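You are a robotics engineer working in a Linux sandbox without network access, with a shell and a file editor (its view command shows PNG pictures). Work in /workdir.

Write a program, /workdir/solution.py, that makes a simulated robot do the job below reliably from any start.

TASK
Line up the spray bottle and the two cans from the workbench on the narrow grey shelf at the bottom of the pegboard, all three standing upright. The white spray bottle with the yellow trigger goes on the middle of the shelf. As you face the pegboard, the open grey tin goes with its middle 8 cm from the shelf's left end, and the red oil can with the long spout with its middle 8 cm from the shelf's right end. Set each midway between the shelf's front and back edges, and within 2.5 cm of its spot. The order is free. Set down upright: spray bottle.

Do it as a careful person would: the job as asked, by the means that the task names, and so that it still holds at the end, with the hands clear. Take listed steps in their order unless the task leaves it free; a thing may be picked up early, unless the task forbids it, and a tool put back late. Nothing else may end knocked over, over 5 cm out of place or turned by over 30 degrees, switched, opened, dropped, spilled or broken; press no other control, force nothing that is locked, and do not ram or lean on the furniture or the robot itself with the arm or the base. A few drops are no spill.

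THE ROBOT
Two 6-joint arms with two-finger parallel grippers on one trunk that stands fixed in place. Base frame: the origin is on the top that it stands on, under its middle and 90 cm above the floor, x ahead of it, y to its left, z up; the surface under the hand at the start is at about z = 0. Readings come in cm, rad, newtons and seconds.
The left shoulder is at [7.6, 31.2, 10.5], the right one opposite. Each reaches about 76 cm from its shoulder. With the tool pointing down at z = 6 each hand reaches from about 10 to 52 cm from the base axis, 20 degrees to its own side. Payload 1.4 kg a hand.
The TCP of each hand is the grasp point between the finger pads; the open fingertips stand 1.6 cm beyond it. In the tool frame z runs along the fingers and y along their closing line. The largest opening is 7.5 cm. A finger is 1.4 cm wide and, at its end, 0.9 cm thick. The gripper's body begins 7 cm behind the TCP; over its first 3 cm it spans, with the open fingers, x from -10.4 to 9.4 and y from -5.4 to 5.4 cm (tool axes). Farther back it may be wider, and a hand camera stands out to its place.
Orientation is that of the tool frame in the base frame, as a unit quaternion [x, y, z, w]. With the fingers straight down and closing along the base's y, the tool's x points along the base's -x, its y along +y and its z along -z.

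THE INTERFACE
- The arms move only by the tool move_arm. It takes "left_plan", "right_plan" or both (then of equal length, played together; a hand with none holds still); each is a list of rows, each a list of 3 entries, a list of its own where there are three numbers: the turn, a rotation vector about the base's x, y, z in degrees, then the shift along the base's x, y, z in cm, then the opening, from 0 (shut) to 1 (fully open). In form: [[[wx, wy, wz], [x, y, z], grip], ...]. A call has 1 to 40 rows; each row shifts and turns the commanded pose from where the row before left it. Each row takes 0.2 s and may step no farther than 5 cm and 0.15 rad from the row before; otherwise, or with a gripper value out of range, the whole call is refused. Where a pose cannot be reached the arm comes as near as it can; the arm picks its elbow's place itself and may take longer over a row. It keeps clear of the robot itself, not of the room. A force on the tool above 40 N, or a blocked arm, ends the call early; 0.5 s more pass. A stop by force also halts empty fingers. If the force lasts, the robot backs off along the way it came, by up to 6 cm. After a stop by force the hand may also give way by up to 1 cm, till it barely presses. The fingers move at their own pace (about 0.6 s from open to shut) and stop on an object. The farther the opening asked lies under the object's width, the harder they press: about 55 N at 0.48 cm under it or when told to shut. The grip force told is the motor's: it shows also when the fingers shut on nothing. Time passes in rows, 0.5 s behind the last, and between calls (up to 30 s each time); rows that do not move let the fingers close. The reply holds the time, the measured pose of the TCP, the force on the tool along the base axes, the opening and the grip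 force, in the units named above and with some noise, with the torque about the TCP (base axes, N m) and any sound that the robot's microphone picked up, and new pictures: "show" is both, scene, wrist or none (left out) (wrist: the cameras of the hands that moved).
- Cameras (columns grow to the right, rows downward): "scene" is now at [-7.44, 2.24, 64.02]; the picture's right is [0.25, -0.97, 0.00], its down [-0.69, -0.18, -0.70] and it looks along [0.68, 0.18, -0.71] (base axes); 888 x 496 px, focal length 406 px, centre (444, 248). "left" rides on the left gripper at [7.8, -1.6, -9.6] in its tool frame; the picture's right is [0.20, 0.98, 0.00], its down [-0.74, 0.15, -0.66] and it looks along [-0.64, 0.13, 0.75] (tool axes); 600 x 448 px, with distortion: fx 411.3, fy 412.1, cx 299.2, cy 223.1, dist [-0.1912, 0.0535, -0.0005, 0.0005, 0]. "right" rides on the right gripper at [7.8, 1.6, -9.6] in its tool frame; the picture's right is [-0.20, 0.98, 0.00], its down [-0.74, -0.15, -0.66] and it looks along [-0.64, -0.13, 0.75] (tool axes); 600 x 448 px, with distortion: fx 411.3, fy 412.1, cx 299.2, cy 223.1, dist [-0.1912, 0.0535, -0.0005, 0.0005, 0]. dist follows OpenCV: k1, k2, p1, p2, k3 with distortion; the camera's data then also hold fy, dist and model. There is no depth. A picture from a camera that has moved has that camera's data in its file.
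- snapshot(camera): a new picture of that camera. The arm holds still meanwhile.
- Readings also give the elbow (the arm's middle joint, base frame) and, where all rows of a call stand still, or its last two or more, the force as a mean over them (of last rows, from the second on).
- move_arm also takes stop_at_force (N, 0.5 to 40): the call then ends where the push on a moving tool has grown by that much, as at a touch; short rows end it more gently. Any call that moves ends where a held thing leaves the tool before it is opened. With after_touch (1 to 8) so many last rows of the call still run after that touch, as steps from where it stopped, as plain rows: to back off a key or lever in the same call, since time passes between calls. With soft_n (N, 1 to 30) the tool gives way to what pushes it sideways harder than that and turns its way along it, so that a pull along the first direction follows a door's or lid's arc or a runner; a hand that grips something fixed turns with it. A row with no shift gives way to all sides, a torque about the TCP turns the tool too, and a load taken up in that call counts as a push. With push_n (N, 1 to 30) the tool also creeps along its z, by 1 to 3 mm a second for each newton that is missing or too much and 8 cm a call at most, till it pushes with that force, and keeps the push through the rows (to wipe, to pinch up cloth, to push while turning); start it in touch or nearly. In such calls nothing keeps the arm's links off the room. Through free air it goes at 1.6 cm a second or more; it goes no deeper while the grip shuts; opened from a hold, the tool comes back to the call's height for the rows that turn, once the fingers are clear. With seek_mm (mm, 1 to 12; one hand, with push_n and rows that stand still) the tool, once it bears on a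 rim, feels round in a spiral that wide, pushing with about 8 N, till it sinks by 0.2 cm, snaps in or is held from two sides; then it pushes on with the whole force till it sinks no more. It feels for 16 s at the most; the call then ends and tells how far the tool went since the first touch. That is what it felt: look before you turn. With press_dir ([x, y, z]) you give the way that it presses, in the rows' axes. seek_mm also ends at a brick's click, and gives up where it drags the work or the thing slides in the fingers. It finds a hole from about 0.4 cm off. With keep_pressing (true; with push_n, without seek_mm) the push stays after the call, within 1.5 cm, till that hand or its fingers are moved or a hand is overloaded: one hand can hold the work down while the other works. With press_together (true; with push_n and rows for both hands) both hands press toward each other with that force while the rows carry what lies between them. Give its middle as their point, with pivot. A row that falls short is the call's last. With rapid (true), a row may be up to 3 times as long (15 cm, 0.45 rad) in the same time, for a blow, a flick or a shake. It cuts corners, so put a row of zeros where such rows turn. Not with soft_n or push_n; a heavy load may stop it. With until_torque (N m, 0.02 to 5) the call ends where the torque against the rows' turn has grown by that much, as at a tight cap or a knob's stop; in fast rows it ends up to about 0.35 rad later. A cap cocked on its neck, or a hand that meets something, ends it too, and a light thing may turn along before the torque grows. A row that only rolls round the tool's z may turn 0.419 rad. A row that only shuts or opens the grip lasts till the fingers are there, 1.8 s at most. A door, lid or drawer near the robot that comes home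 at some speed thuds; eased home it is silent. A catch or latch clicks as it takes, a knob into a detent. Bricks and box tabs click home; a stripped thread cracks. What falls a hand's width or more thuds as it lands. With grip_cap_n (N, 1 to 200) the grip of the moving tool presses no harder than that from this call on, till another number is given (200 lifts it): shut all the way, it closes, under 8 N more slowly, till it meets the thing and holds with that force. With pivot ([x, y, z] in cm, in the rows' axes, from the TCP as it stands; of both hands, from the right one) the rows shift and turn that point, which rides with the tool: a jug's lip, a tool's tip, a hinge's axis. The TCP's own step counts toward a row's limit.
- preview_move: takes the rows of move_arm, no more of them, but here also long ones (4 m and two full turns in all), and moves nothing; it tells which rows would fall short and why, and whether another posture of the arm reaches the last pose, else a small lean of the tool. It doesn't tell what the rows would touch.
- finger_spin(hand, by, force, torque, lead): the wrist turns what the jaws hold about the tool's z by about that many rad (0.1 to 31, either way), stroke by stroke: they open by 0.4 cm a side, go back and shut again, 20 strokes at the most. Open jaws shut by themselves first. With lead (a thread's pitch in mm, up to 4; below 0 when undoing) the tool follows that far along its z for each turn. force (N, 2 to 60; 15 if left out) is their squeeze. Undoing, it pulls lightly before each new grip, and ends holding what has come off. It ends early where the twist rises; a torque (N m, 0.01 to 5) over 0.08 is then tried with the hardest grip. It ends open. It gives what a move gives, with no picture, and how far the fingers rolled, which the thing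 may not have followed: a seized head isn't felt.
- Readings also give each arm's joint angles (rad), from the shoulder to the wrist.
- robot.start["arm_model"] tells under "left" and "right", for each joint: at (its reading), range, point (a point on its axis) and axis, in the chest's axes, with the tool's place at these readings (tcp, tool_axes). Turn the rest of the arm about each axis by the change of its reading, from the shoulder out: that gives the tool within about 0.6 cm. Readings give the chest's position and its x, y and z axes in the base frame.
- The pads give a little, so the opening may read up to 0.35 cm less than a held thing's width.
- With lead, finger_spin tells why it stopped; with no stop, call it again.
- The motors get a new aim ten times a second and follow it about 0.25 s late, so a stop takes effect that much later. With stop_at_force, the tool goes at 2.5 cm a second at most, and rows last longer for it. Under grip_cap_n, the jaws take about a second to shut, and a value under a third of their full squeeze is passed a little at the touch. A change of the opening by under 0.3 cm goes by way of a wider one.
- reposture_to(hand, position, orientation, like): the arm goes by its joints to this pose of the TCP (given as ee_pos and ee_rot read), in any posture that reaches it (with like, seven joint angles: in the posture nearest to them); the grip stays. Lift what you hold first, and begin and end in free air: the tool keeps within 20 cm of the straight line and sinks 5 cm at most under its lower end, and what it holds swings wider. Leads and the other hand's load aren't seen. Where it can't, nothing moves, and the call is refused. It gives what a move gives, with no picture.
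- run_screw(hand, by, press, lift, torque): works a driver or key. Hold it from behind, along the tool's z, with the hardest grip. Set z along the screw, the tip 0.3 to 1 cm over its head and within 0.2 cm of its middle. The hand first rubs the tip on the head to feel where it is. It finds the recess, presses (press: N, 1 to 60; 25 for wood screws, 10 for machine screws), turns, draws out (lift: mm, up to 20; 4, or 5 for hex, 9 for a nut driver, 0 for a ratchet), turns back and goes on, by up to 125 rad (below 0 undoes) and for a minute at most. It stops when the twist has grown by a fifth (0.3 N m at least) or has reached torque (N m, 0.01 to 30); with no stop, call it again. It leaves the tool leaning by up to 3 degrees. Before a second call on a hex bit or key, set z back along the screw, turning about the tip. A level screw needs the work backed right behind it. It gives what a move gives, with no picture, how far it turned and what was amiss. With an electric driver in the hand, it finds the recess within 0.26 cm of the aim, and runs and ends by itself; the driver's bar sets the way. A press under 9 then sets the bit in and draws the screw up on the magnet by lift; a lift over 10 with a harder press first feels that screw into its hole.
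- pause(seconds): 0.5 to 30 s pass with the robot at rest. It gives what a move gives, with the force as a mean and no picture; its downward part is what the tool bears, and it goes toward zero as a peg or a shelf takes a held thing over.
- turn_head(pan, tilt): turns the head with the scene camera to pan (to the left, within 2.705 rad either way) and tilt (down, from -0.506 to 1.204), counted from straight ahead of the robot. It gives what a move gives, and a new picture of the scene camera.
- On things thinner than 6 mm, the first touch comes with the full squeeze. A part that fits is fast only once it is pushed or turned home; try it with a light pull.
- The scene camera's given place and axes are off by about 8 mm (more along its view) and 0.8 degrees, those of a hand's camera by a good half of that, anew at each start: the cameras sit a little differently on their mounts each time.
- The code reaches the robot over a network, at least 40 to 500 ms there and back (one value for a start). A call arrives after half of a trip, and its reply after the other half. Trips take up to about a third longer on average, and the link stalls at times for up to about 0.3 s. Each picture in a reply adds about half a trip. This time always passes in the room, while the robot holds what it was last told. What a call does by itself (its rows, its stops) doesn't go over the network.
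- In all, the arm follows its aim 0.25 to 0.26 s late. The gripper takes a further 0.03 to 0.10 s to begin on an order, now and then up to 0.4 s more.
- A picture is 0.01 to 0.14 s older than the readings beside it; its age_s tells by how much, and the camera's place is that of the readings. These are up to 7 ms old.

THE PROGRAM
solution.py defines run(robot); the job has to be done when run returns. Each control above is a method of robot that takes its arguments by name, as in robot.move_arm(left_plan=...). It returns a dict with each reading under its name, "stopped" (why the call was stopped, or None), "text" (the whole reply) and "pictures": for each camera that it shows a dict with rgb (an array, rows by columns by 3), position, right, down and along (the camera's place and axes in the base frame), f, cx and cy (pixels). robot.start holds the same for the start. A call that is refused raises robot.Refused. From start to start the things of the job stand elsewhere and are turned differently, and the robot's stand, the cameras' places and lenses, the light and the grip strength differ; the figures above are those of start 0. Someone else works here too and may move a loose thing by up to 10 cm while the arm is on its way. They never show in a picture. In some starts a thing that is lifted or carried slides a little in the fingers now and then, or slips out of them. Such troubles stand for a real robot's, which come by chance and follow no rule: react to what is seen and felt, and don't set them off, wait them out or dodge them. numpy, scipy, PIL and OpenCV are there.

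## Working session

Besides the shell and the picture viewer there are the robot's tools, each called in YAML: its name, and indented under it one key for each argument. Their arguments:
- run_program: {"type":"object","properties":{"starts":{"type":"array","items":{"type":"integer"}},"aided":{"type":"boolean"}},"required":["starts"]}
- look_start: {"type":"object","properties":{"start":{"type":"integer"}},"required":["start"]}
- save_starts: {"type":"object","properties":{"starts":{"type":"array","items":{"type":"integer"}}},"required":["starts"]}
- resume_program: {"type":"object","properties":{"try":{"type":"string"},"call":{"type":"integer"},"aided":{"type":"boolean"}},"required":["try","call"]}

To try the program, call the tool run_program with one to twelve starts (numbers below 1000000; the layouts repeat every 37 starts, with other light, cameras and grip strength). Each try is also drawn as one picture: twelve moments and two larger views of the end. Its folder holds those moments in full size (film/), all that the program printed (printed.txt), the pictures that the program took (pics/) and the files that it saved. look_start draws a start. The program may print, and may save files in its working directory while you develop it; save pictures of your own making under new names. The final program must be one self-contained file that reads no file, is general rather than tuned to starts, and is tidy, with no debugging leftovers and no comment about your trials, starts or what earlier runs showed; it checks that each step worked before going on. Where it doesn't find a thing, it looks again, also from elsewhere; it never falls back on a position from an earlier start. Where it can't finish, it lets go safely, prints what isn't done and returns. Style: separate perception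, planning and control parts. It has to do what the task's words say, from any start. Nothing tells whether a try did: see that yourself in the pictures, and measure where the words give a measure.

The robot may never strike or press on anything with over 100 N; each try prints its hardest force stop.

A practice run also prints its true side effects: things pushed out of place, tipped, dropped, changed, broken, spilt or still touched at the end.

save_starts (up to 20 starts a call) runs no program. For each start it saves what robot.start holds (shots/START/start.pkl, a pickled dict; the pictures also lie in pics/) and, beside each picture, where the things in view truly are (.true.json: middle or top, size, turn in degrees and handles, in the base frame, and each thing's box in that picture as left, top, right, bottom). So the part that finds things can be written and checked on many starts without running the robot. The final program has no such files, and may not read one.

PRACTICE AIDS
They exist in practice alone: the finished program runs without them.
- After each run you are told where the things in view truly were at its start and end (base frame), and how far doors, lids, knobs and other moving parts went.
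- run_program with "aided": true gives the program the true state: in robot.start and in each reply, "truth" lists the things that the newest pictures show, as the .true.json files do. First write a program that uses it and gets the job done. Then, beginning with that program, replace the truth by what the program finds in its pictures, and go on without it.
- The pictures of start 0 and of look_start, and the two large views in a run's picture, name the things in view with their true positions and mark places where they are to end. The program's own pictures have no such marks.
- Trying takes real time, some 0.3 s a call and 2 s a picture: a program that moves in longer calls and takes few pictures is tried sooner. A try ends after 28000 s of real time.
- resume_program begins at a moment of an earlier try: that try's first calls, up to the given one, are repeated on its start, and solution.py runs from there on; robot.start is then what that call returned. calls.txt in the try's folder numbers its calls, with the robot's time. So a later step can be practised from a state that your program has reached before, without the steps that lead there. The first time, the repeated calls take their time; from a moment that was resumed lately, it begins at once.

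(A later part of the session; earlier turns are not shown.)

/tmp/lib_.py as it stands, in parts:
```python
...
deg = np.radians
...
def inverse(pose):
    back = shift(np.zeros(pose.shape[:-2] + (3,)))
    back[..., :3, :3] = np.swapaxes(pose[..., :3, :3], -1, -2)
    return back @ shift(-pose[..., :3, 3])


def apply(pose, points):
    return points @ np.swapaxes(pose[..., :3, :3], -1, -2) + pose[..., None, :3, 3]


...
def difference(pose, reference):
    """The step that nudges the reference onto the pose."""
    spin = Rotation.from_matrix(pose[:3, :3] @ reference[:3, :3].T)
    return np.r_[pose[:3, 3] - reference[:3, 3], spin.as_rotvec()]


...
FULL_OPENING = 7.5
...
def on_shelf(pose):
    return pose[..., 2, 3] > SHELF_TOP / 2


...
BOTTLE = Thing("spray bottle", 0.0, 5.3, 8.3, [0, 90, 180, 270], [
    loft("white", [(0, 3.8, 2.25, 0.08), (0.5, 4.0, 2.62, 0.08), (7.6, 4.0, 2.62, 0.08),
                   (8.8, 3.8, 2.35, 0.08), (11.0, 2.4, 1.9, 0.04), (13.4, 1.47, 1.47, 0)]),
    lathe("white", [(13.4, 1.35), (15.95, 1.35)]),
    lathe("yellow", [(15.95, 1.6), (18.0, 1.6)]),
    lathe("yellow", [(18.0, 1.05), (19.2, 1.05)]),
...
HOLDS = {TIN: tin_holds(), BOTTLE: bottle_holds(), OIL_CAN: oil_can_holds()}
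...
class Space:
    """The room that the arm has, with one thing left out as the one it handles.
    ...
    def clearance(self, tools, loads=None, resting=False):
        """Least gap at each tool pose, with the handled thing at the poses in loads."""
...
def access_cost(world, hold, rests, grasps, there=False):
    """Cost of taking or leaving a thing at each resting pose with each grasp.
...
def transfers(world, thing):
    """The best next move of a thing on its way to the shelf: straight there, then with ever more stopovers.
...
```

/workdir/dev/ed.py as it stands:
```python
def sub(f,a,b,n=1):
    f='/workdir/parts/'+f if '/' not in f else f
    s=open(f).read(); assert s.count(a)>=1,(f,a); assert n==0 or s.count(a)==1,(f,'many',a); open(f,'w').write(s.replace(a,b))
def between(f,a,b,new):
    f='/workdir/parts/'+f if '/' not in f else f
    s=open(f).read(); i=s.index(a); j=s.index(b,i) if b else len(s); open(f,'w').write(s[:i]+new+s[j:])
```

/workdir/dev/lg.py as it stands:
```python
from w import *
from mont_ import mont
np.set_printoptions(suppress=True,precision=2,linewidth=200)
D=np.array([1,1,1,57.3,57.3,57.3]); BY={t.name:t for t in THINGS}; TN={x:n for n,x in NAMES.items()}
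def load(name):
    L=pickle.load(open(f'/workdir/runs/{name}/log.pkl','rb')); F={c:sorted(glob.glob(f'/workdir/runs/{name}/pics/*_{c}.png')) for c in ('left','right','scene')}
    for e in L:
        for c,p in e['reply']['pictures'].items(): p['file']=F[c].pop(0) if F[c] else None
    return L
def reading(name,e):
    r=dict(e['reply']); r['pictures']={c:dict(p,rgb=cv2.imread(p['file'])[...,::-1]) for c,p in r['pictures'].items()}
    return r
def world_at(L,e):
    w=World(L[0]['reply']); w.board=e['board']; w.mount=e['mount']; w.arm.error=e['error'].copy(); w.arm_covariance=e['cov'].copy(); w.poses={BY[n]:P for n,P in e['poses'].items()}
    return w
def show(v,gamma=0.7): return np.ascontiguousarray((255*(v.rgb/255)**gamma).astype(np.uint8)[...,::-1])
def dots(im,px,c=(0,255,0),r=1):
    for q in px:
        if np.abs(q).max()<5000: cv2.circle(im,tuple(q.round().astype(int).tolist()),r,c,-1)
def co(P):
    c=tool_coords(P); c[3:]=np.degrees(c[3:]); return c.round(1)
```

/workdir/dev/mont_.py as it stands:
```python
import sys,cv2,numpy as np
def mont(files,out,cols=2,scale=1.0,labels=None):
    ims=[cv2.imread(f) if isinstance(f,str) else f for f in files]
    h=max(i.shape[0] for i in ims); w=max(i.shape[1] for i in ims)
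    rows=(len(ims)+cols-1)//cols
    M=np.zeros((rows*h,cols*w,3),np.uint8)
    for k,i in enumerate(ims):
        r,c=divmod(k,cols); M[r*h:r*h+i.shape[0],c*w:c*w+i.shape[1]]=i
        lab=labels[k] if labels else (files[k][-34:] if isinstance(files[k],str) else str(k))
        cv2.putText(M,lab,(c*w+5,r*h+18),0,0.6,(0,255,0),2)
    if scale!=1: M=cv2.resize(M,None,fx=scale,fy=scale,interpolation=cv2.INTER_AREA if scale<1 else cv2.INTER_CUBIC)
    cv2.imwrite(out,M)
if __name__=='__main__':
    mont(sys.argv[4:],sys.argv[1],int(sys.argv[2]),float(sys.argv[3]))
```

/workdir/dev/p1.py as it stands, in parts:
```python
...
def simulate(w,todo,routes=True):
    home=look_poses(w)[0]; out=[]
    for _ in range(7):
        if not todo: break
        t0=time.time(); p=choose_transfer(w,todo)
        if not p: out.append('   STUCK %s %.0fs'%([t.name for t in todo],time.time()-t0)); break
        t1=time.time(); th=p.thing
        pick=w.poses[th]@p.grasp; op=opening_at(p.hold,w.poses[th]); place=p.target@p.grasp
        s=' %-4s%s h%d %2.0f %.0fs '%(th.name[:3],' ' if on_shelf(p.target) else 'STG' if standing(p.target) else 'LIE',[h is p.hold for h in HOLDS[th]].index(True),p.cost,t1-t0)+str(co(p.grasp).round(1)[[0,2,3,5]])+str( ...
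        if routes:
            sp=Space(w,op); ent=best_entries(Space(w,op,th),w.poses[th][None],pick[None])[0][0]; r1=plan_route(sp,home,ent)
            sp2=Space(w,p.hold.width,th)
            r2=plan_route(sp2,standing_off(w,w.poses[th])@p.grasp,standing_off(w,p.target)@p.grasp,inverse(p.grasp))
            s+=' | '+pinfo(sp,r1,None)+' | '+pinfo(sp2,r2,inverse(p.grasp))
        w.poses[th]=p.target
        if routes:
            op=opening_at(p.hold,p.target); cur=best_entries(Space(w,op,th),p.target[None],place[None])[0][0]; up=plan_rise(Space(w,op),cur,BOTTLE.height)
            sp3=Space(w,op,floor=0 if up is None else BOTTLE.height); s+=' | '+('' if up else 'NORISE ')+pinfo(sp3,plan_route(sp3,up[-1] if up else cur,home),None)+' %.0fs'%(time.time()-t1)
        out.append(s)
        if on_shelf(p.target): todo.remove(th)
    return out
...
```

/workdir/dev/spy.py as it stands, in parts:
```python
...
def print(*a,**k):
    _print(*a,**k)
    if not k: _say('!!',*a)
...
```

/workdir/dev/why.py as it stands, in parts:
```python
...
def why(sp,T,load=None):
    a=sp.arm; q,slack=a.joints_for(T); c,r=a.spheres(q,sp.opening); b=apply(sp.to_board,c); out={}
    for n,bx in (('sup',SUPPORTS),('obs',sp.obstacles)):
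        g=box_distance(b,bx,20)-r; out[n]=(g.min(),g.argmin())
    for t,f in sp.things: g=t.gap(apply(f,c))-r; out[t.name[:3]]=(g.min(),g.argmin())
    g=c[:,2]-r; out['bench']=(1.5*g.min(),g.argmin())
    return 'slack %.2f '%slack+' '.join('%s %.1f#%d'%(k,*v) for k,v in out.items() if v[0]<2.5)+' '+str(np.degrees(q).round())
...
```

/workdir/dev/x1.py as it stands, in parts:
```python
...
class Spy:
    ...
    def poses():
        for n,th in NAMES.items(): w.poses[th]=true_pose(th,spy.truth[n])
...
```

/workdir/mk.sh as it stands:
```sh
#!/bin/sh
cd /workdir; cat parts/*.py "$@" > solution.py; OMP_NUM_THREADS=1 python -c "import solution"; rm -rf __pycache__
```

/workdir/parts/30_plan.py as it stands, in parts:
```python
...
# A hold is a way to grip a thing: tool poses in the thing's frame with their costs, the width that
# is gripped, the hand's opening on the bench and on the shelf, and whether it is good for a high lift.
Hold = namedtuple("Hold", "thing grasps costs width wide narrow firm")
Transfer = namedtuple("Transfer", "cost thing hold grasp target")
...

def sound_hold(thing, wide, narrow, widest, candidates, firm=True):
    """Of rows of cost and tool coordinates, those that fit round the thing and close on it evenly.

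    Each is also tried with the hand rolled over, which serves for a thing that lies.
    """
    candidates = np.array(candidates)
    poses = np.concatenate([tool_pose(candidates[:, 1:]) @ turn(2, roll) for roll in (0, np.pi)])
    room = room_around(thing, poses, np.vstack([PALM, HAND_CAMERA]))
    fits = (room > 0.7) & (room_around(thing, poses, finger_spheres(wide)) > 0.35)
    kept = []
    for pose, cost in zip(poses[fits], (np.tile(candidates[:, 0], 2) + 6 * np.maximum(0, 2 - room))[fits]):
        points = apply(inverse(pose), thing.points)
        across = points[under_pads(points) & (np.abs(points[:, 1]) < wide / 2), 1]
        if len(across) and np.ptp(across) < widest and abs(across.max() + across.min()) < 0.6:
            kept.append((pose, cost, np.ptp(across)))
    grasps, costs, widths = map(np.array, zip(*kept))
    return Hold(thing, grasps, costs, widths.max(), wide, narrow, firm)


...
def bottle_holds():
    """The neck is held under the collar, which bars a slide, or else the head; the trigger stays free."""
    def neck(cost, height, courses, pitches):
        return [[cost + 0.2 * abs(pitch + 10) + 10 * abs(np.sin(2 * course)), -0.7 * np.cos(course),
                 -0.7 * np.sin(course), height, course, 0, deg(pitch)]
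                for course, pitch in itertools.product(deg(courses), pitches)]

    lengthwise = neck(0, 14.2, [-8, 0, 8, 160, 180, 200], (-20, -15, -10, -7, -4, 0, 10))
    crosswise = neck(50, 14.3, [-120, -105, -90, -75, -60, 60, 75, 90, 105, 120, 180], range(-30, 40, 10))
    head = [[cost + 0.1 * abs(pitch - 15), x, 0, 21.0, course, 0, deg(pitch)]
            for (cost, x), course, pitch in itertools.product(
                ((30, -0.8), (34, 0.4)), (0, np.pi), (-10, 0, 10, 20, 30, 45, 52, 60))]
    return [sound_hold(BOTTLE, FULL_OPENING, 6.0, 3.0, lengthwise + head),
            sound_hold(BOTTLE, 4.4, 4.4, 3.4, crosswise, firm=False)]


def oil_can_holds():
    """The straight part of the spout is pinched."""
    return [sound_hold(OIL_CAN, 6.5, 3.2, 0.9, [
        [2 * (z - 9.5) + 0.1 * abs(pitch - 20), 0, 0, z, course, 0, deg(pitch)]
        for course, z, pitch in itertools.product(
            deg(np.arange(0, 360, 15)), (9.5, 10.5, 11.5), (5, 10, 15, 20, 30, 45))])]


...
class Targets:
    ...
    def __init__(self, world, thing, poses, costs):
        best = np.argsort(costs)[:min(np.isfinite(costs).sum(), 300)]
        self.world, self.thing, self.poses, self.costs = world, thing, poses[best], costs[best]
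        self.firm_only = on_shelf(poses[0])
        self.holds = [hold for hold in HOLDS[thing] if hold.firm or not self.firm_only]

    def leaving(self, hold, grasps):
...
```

```bash
cd /workdir/dev; export OMP_NUM_THREADS=1; cat > p21.py <<'EOF'
from lg import *
import collections
N=collections.Counter()
for d in sorted(glob.glob('/workdir/runs/0[1-9]*_start*')):
    name=d.split('/')[-1]
    if name[:3]<'013' or not glob.glob(d+'/log.pkl'): continue
    L=pickle.load(open(d+'/log.pkl','rb')); prev=None; g0=None
    for e in L:
        if e.get('grip') is None or 'thing' not in e: prev=None; continue
        th=BY[e['thing']]; kind=th.name[:3]+(' head' if e['grasp'][2,3]>18 else ' neck')*(th is BOTTLE)
        if prev is None: N[kind]+=1; g0=e['grip']; t0=e['reply']['t']; last=g0
        s=np.abs(apply(inverse(last),th.outline)-apply(inverse(e['grip']),th.outline)).max()
        z=e['reply']['left_ee_pos'][2]-g0[2,3]
        if s>1.2 and prev is not None and 'pick' not in prev['tag']: print(name,kind,'slide %.1f'%s,(difference(e['grip'],last)*D).round(1)[[0,2,4]],'z%.0f'%z,'dt%.0f'%(e['reply']['t']-t0))
        if s>1.2 or 'pick' in e['tag']: last=e['grip']
        if e['reply'].get('stopped') and 'left the tool' in e['reply']['stopped']: print(name,kind,'OUT z%.0f'%z,'dt%.0f'%(e['reply']['t']-t0))
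        prev=e
print(N)
EOF
python p21.py; cat > p19.py <<'EOF'
from lg import *
from why import why
for name,th in [('026_start111',BOTTLE)]:
    L=load(name); w=world_at(L,L[-1]); P=w.poses.get(th); print('#',name,L[-1]['truth'][TN[th]]['centre'],L[-1]['truth'][TN[th]]['tilt'])
    print(apply(P,th.middle)[0],'axis',P[:3,2],'x',P[:3,0])
    for h in HOLDS[th]:
        sp=Space(w,h.wide,th); T=P@h.grasps; g=sp.clearance(T); c=access_cost(w,h,P[None],h.grasps,True)[0]; print(' takes',np.isfinite(c).sum(),c.min())
        for j in np.argsort(-g)[:4]: print('  ',co(h.grasps[j]),co(T[j]),'%.2f'%g[j],why(sp,T[j]))
    print([t and round(t.cost) for t in transfers(w,th)])
EOF
python p19.py
```

```text
013_start12 spr head OUT z6 dt10
013_start14 gre slide 1.6 [-0.5  0.4  3.8] z10 dt12
013_start14 gre slide 2.8 [-0.5  1.2  6.8] z10 dt15
013_start14 gre slide 1.3 [-0.2  0.3 -0.1] z9 dt12
013_start14 gre slide 1.8 [-0.1  0.2  0.3] z30 dt28
013_start14 gre OUT z3 dt53
013_start14 gre slide 1.9 [-0.8  2.   2.3] z11 dt10
014_start0 gre slide 2.1 [-0.4  0.3 13.9] z7 dt7
014_start0 gre slide 1.5 [-0.1  0.3  9.6] z40 dt47
014_start13 gre slide 1.6 [-0.2  0.6 -1.4] z10 dt10
015_start1 spr head OUT z16 dt12
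015_start11 gre OUT z18 dt11
015_start11 spr head OUT z5 dt5
015_start15 gre slide 1.4 [ 0.4  0.5 -9.9] z8 dt8
015_start15 gre slide 1.6 [-0.8  0.7  4.3] z8 dt10
015_start15 spr head OUT z5 dt5
015_start15 spr head OUT z15 dt9
015_start2 gre slide 1.4 [-0.4  0.1  8.8] z11 dt10
015_start20 gre slide 2.3 [-1.2  1.7  1.6] z6 dt8
015_start20 gre OUT z6 dt9
015_start4 gre slide 2.5 [-0.8  0.9 11.6] z13 dt13
015_start4 gre slide 1.4 [-0.1  0.4  8.5] z3 dt52
016_start15 oil OUT z30 dt25
016_start15 gre slide 1.4 [-0.6  0.2  5.9] z10 dt11
016_start15 gre slide 2.6 [-0.4  1.3 11. ] z10 dt14
016_start15 gre slide 1.4 [-0.2  0.5  4.1] z30 dt37
016_start15 spr head OUT z10 dt10
016_start15 spr head slide 1.5 [-0.1  1.3 -2.3] z31 dt39
016_start29 oil slide 1.7 [0.4 1.6 2.4] z11 dt9
016_start29 spr head OUT z17 dt20
016_start32 spr head OUT z16 dt26
016_start9 gre slide 1.3 [-0.2  0.4  5.6] z26 dt51
018_start0 spr neck slide 1.4 [-0.   0.1  0.8] z2 dt22
018_start0 spr neck slide 1.5 [0.  0.1 1.5] z2 dt25
018_start0 spr neck slide 1.4 [-0.   0.1  1.4] z-9 dt41
018_start17 spr head OUT z8 dt10
019_start1 spr head OUT z18 dt17
019_start10 spr head slide 1.2 [ 0.1  0.5 -3. ] z-1 dt68
019_start12 spr head OUT z7 dt12
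019_start19 spr neck slide 2.9 [-0.   0.2 -0.1] z-5 dt10
019_start19 spr neck slide 2.8 [0. 0. 0.] z-5 dt12
019_start19 spr neck OUT z-7 dt16
019_start4 spr neck slide 1.8 [ 0.   0.1 -0.4] z-1 dt12
019_start8 spr neck slide 5.8 [-0.   0.9  0.3] z-6 dt14
019_start8 spr neck slide 1.5 [-0.  0. -0.] z-6 dt24
019_start8 spr neck OUT z-6 dt24
020_start1 spr neck slide 1.3 [ 0.   0.2 -0.1] z-11 dt51
020_start12 spr neck OUT z2 dt32
020_start19 spr head slide 1.5 [ 0.3  1.4 -0.4] z10 dt11
020_start8 spr neck slide 1.4 [0.  0.1 0.2] z-11 dt44
020_start8 spr neck slide 1.4 [-0.   0.1  0. ] z-12 dt57
020_start8 spr neck slide 1.6 [0.1 0.1 0.4] z-0 dt14
020_start8 spr head OUT z4 dt5
021_start22 spr head slide 1.8 [-0.1  1.6 -2.6] z1 dt14
021_start28 gre OUT z11 dt10
021_start32 oil slide 1.2 [0.1 1.1 3. ] z10 dt12
021_start32 spr head slide 1.6 [ 0.2  1.6 -0.8] z4 dt15
021_start36 spr head slide 1.2 [-0.  -0.3  3.2] z11 dt10
022_start1 gre slide 1.2 [-0.5  0.2  5.9] z32 dt45
022_start11 oil slide 5.4 [ 0.2  4.1 11.2] z23 dt19
022_start11 oil slide 1.2 [0.3 1.1 0.2] z35 dt31
022_start11 oil slide 2.7 [ 0.8  2.2 -5.8] z38 dt44
022_start12 gre slide 1.7 [-0.7  0.4  7.5] z28 dt31
022_start32 gre slide 3.2 [-2.   2.5 -1.6] z14 dt10
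022_start32 gre OUT z33 dt25
022_start5 spr neck slide 2.3 [-0.3  1.   7.4] z4 dt14
022_start5 gre slide 3.9 [-1.   1.5 17.6] z12 dt12
023_start14 gre slide 1.3 [-0.4  0.2  3.1] z6 dt10
023_start15 gre slide 2.9 [-1.   0.9 11.7] z5 dt9
023_start15 gre OUT z9 dt8
023_start19 oil slide 1.8 [0.1 1.8 0.4] z25 dt18
023_start32 oil slide 1.7 [-0.2  1.7  1.2] z11 dt10
023_start32 oil slide 2.1 [-0.3  1.2  7.6] z26 dt24
023_start32 oil slide 1.7 [0.8 1.4 3.3] z31 dt28
023_start5 spr neck slide 1.6 [-0.2  1.1  5.5] z4 dt14
024_start12 oil OUT z11 dt10
024_start20 gre slide 1.5 [-0.8  0.3  5.3] z7 dt28
024_start27 oil slide 4.3 [0.6 3.8 8.2] z7 dt13
026_start111 oil slide 2.4 [0.3 2.3 1.1] z11 dt9
026_start111 gre slide 1.4 [-0.6  0.4  5.3] z6 dt8
026_start111 spr head OUT z34 dt20
026_start113 gre slide 1.5 [-0.9  0.2  5.7] z21 dt14
026_start114 spr neck slide 1.9 [-0.5  0.8  5.9] z10 dt8
026_start115 spr neck slide 1.3 [0.4 1.  4.2] z12 dt12
026_start118 gre slide 1.4 [-0.7  0.4  5. ] z10 dt11
026_start120 gre slide 1.5 [-0.6  1.3  0.1] z16 dt12
026_start120 oil OUT z30 dt22
026_start122 gre slide 2.3 [-0.8  0.2 11.9] z10 dt10
026_start122 gre slide 1.2 [-0.2  0.7  5.3] z32 dt32
026_start122 gre slide 1.2 [-0.5  0.3  4.9] z10 dt8
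Counter({'gre': 88, 'spr head': 84, 'oil': 79, 'spr neck': 42})
# 026_start111 [39.9, 4.7, 2.2] 95
[41.6  5.9  2.4] axis [ 0.2 -1.  -0.1] x [1.  0.2 0. ]
 takes 0 inf
   [  -0.7    0.1   14.2  172.     0.  -176. ] [ 41.4   2.7   2.2  70.3 -81.7  64.3] -5.05 slack 0.20 bench -5.0#69 [-57.  37. 144. -77. -62. -96.]
   [  -0.7    0.1   14.2  172.     0.  -180. ] [ 41.4   2.7   2.2  70.3 -81.7  60.3] -5.08 slack 0.29 bench -5.1#69 [-58.  37. 141. -72. -68. -98.]
   [ -0.7   0.1  14.2 172.    0.  170. ] [ 41.4   2.7   2.2  70.3 -81.7  50.3] -5.18 slack 0.09 bench -5.2#69 [ -61.   36.  133.  -48.  -80. -113.]
   [ -0.7   0.1  14.2  -8.    0.  -20. ] [  41.4    2.7    2.2 -109.7   81.7   99.7] -5.32 slack 0.23 bench -5.3#55 [-61.  41. 135. -75. -51.  86.]
 takes 0 inf
   [ -0.    0.7  14.3 -90.    0.   -0. ] [ 42.1   2.7   2.8 -80.3   0.8  94.1] 1.61 slack 0.10 sup 1.6#11 bench 1.8#40 [-44.  57.  41.  83.  -4.  41.]
   [ -0.    0.7  14.3 -90.    0.  -10. ] [ 42.1   2.7   2.8 -80.3   0.8  84.1] 0.01 slack 0.38 sup 0.0#12 bench 1.7#40 [-42.  45.  62.  66.   2.  43.]
   [ -0.    0.7  14.3 -90.    0.  -30. ] [ 42.1   2.7   2.8 -80.3   0.8  64.1] -0.23 slack 0.83 sup -0.2#15 bench 1.6#40 [-37.  30.  88.  40.  16.  46.]
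   [ -0.    0.7  14.3 -90.    0.  -20. ] [ 42.1   2.7   2.8 -80.3   0.8  74.1] -1.11 slack 0.61 sup -1.1#13 bench 1.6#40 [-40.  37.  76.  53.   8.  45.]
[None, None, None]
```

```bash
cd /workdir/dev; export OMP_NUM_THREADS=1; cp ../parts/*.py bak/parts_023/; cat > /tmp/e.py <<'EOF'
from ed import *
f='30_plan.py'
sub(f,"""# is gripped, the hand's opening on the bench and on the shelf, and whether it is good for a high lift.
Hold = namedtuple("Hold", "thing grasps costs width wide narrow firm")""","""# is gripped, the hand's opening on the bench and on the shelf, and the added cost of a high lift.
Hold = namedtuple("Hold", "thing grasps costs width wide narrow risk")""")
sub(f,"candidates, firm=True):","candidates, risk=0.0):")
sub(f,"wide, narrow, firm)","wide, narrow, risk)")
between(f,'''    """The neck is held under the collar''',"def oil_can_holds",'''    """The neck is held under the collar, which bars a slide, or else the head; the trigger stays free."""
    def neck(cost, height, courses, pitches):
        return [[cost + 0.2 * abs(pitch + 10) + 10 * abs(np.sin(2 * course)), -0.7 * np.cos(course),
                 -0.7 * np.sin(course), height, course, 0, deg(pitch)]
                for course, pitch in itertools.product(deg(courses), pitches)]

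    lengthwise = neck(0, 14.2, [-8, 0, 8, 160, 180, 200], (-20, -15, -10, -7, -4, 0, 10))
    crosswise = neck(50, 14.3, [-120, -105, -90, -75, -60, 60, 75, 90, 105, 120, 180], range(-30, 35, 5))
    head = [[cost + 10 * (z - 20.2) + 0.1 * abs(pitch - 15), x, 0, z, course, 0, deg(pitch)]
            for (cost, x), z, course, pitch in itertools.product(
                ((20, -0.8), (24, 0.4)), (20.2, 21.0), (0, np.pi), (-10, 0, 10, 20, 30, 45, 52, 60))]
    return [sound_hold(BOTTLE, FULL_OPENING, 6.0, 3.0, lengthwise),
            sound_hold(BOTTLE, FULL_OPENING, 6.0, 3.0, head, risk=150),
            sound_hold(BOTTLE, 4.4, 4.4, 3.4, crosswise, risk=np.inf)]


''')
sub(f,"""        self.firm_only = on_shelf(poses[0])
        self.holds = [hold for hold in HOLDS[thing] if hold.firm or not self.firm_only]
""","""        self.holds = [hold._replace(costs=hold.costs + hold.risk) for hold in HOLDS[thing]
                      if np.isfinite(hold.risk)] if on_shelf(poses[0]) else HOLDS[thing]
""")
sub('/workdir/dev/p1.py',"[h is p.hold for h in HOLDS[th]]","[h.grasps is p.hold.grasps for h in HOLDS[th]]")
EOF
PYTHONPATH=.:$PYTHONPATH python /tmp/e.py; python p1.py | grep -v "h0 .*\]$" | cut -c1-120 | grep -v '^[0-9]*$' ; python p19.py | tail -6 | cut -c1-200
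```

```text
import 1.0 [[962], [55, 105, 95], [719]] [[np.float64(1.0)], [np.float64(3.0), np.float64(2.6), np.float64(3.1)], [np.fl
   spr STG h1 44 1s [-0.8 20.2 -0.  45. ][ 5.  0. 45.][ 35.   3.  20. -30.   0.  45.]
   spr STG h1 43 1s [-0.8 20.2 -0.  45. ][-0.  0. 45.][39. 15. 20. -0.  0. 45.]
   spr STG h1 53 1s [-0.8 20.2 -0.  45. ][-0.  0. 45.][ 35.   2.  20. -30.   0.  45.]
   spr STG h1 56 1s [-0.8 20.2 -0.  45. ][-0.  0. 45.][ 28.   0.  20. -30.   0.  45.]
   spr STG h1 44 1s [-0.8 20.2 -0.  45. ][ 1.  0. 45.][39. 13. 20. -0.  0. 45.]
   spr STG h1 46 1s [-0.8 20.2 -0.  45. ][-0.  0. 45.][38. 46. 20. -0.  0. 45.]
   spr STG h1 43 1s [-0.8 20.2 -0.  45. ][-1.  0. 45.][43. 41. 20. -0.  0. 45.]
   spr STG h1 45 2s [-0.8 20.2 -0.  45. ][-0.  0. 45.][ 33.  -0.  20. -60.   0.  45.]
   spr STG h1 43 1s [-0.8 20.2 -0.  45. ][-0.  0. 45.][39. 14. 20. -0.  0. 45.]
   spr STG h1 63 1s [ 0.4 20.2 -0.  45. ][-0.  0. 45.][ 36.   2.  20. -30.   0.  45.]
   spr STG h1 46 1s [-0.8 20.2 -0.  45. ][-0.  0. 45.][ 35.   5.  20. -60.   0.  45.]
   spr STG h1 46 1s [-0.8 20.2 -0.  45. ][-0.  0. 45.][43. 41. 20. -0.  0. 45.]
 takes 1 38.58609143998838
   [ -0.    0.7  14.3 -90.    0.   -0. ] [ 42.1   2.7   2.8 -80.3   0.8  94.1] 1.61 slack 0.10 sup 1.6#11 bench 1.8#40 [-44.  57.  41.  83.  -4.  41.]
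   [ -0.    0.7  14.3 -90.    0.   -5. ] [ 42.1   2.7   2.8 -80.3   0.8  89.1] 0.99 slack 0.25 sup 1.0#11 bench 1.7#40 [-43.  51.  53.  74.  -1.  42.]
   [ -0.    0.7  14.3 -90.    0.  -10. ] [ 42.1   2.7   2.8 -80.3   0.8  84.1] 0.01 slack 0.38 sup 0.0#12 bench 1.7#40 [-42.  45.  62.  66.   2.  43.]
   [ -0.    0.7  14.3 -90.    0.  -30. ] [ 42.1   2.7   2.8 -80.3   0.8  64.1] -0.23 slack 0.83 sup -0.2#15 bench 1.6#40 [-37.  30.  88.  40.  16.  46.]
[None, 121, 193]
```

```bash
cd /workdir; ./mk.sh dev/spy.py; mkdir -p dev/bak/parts_027; cp parts/*.py dev/bak/parts_027/
```

```text
(no output)
```

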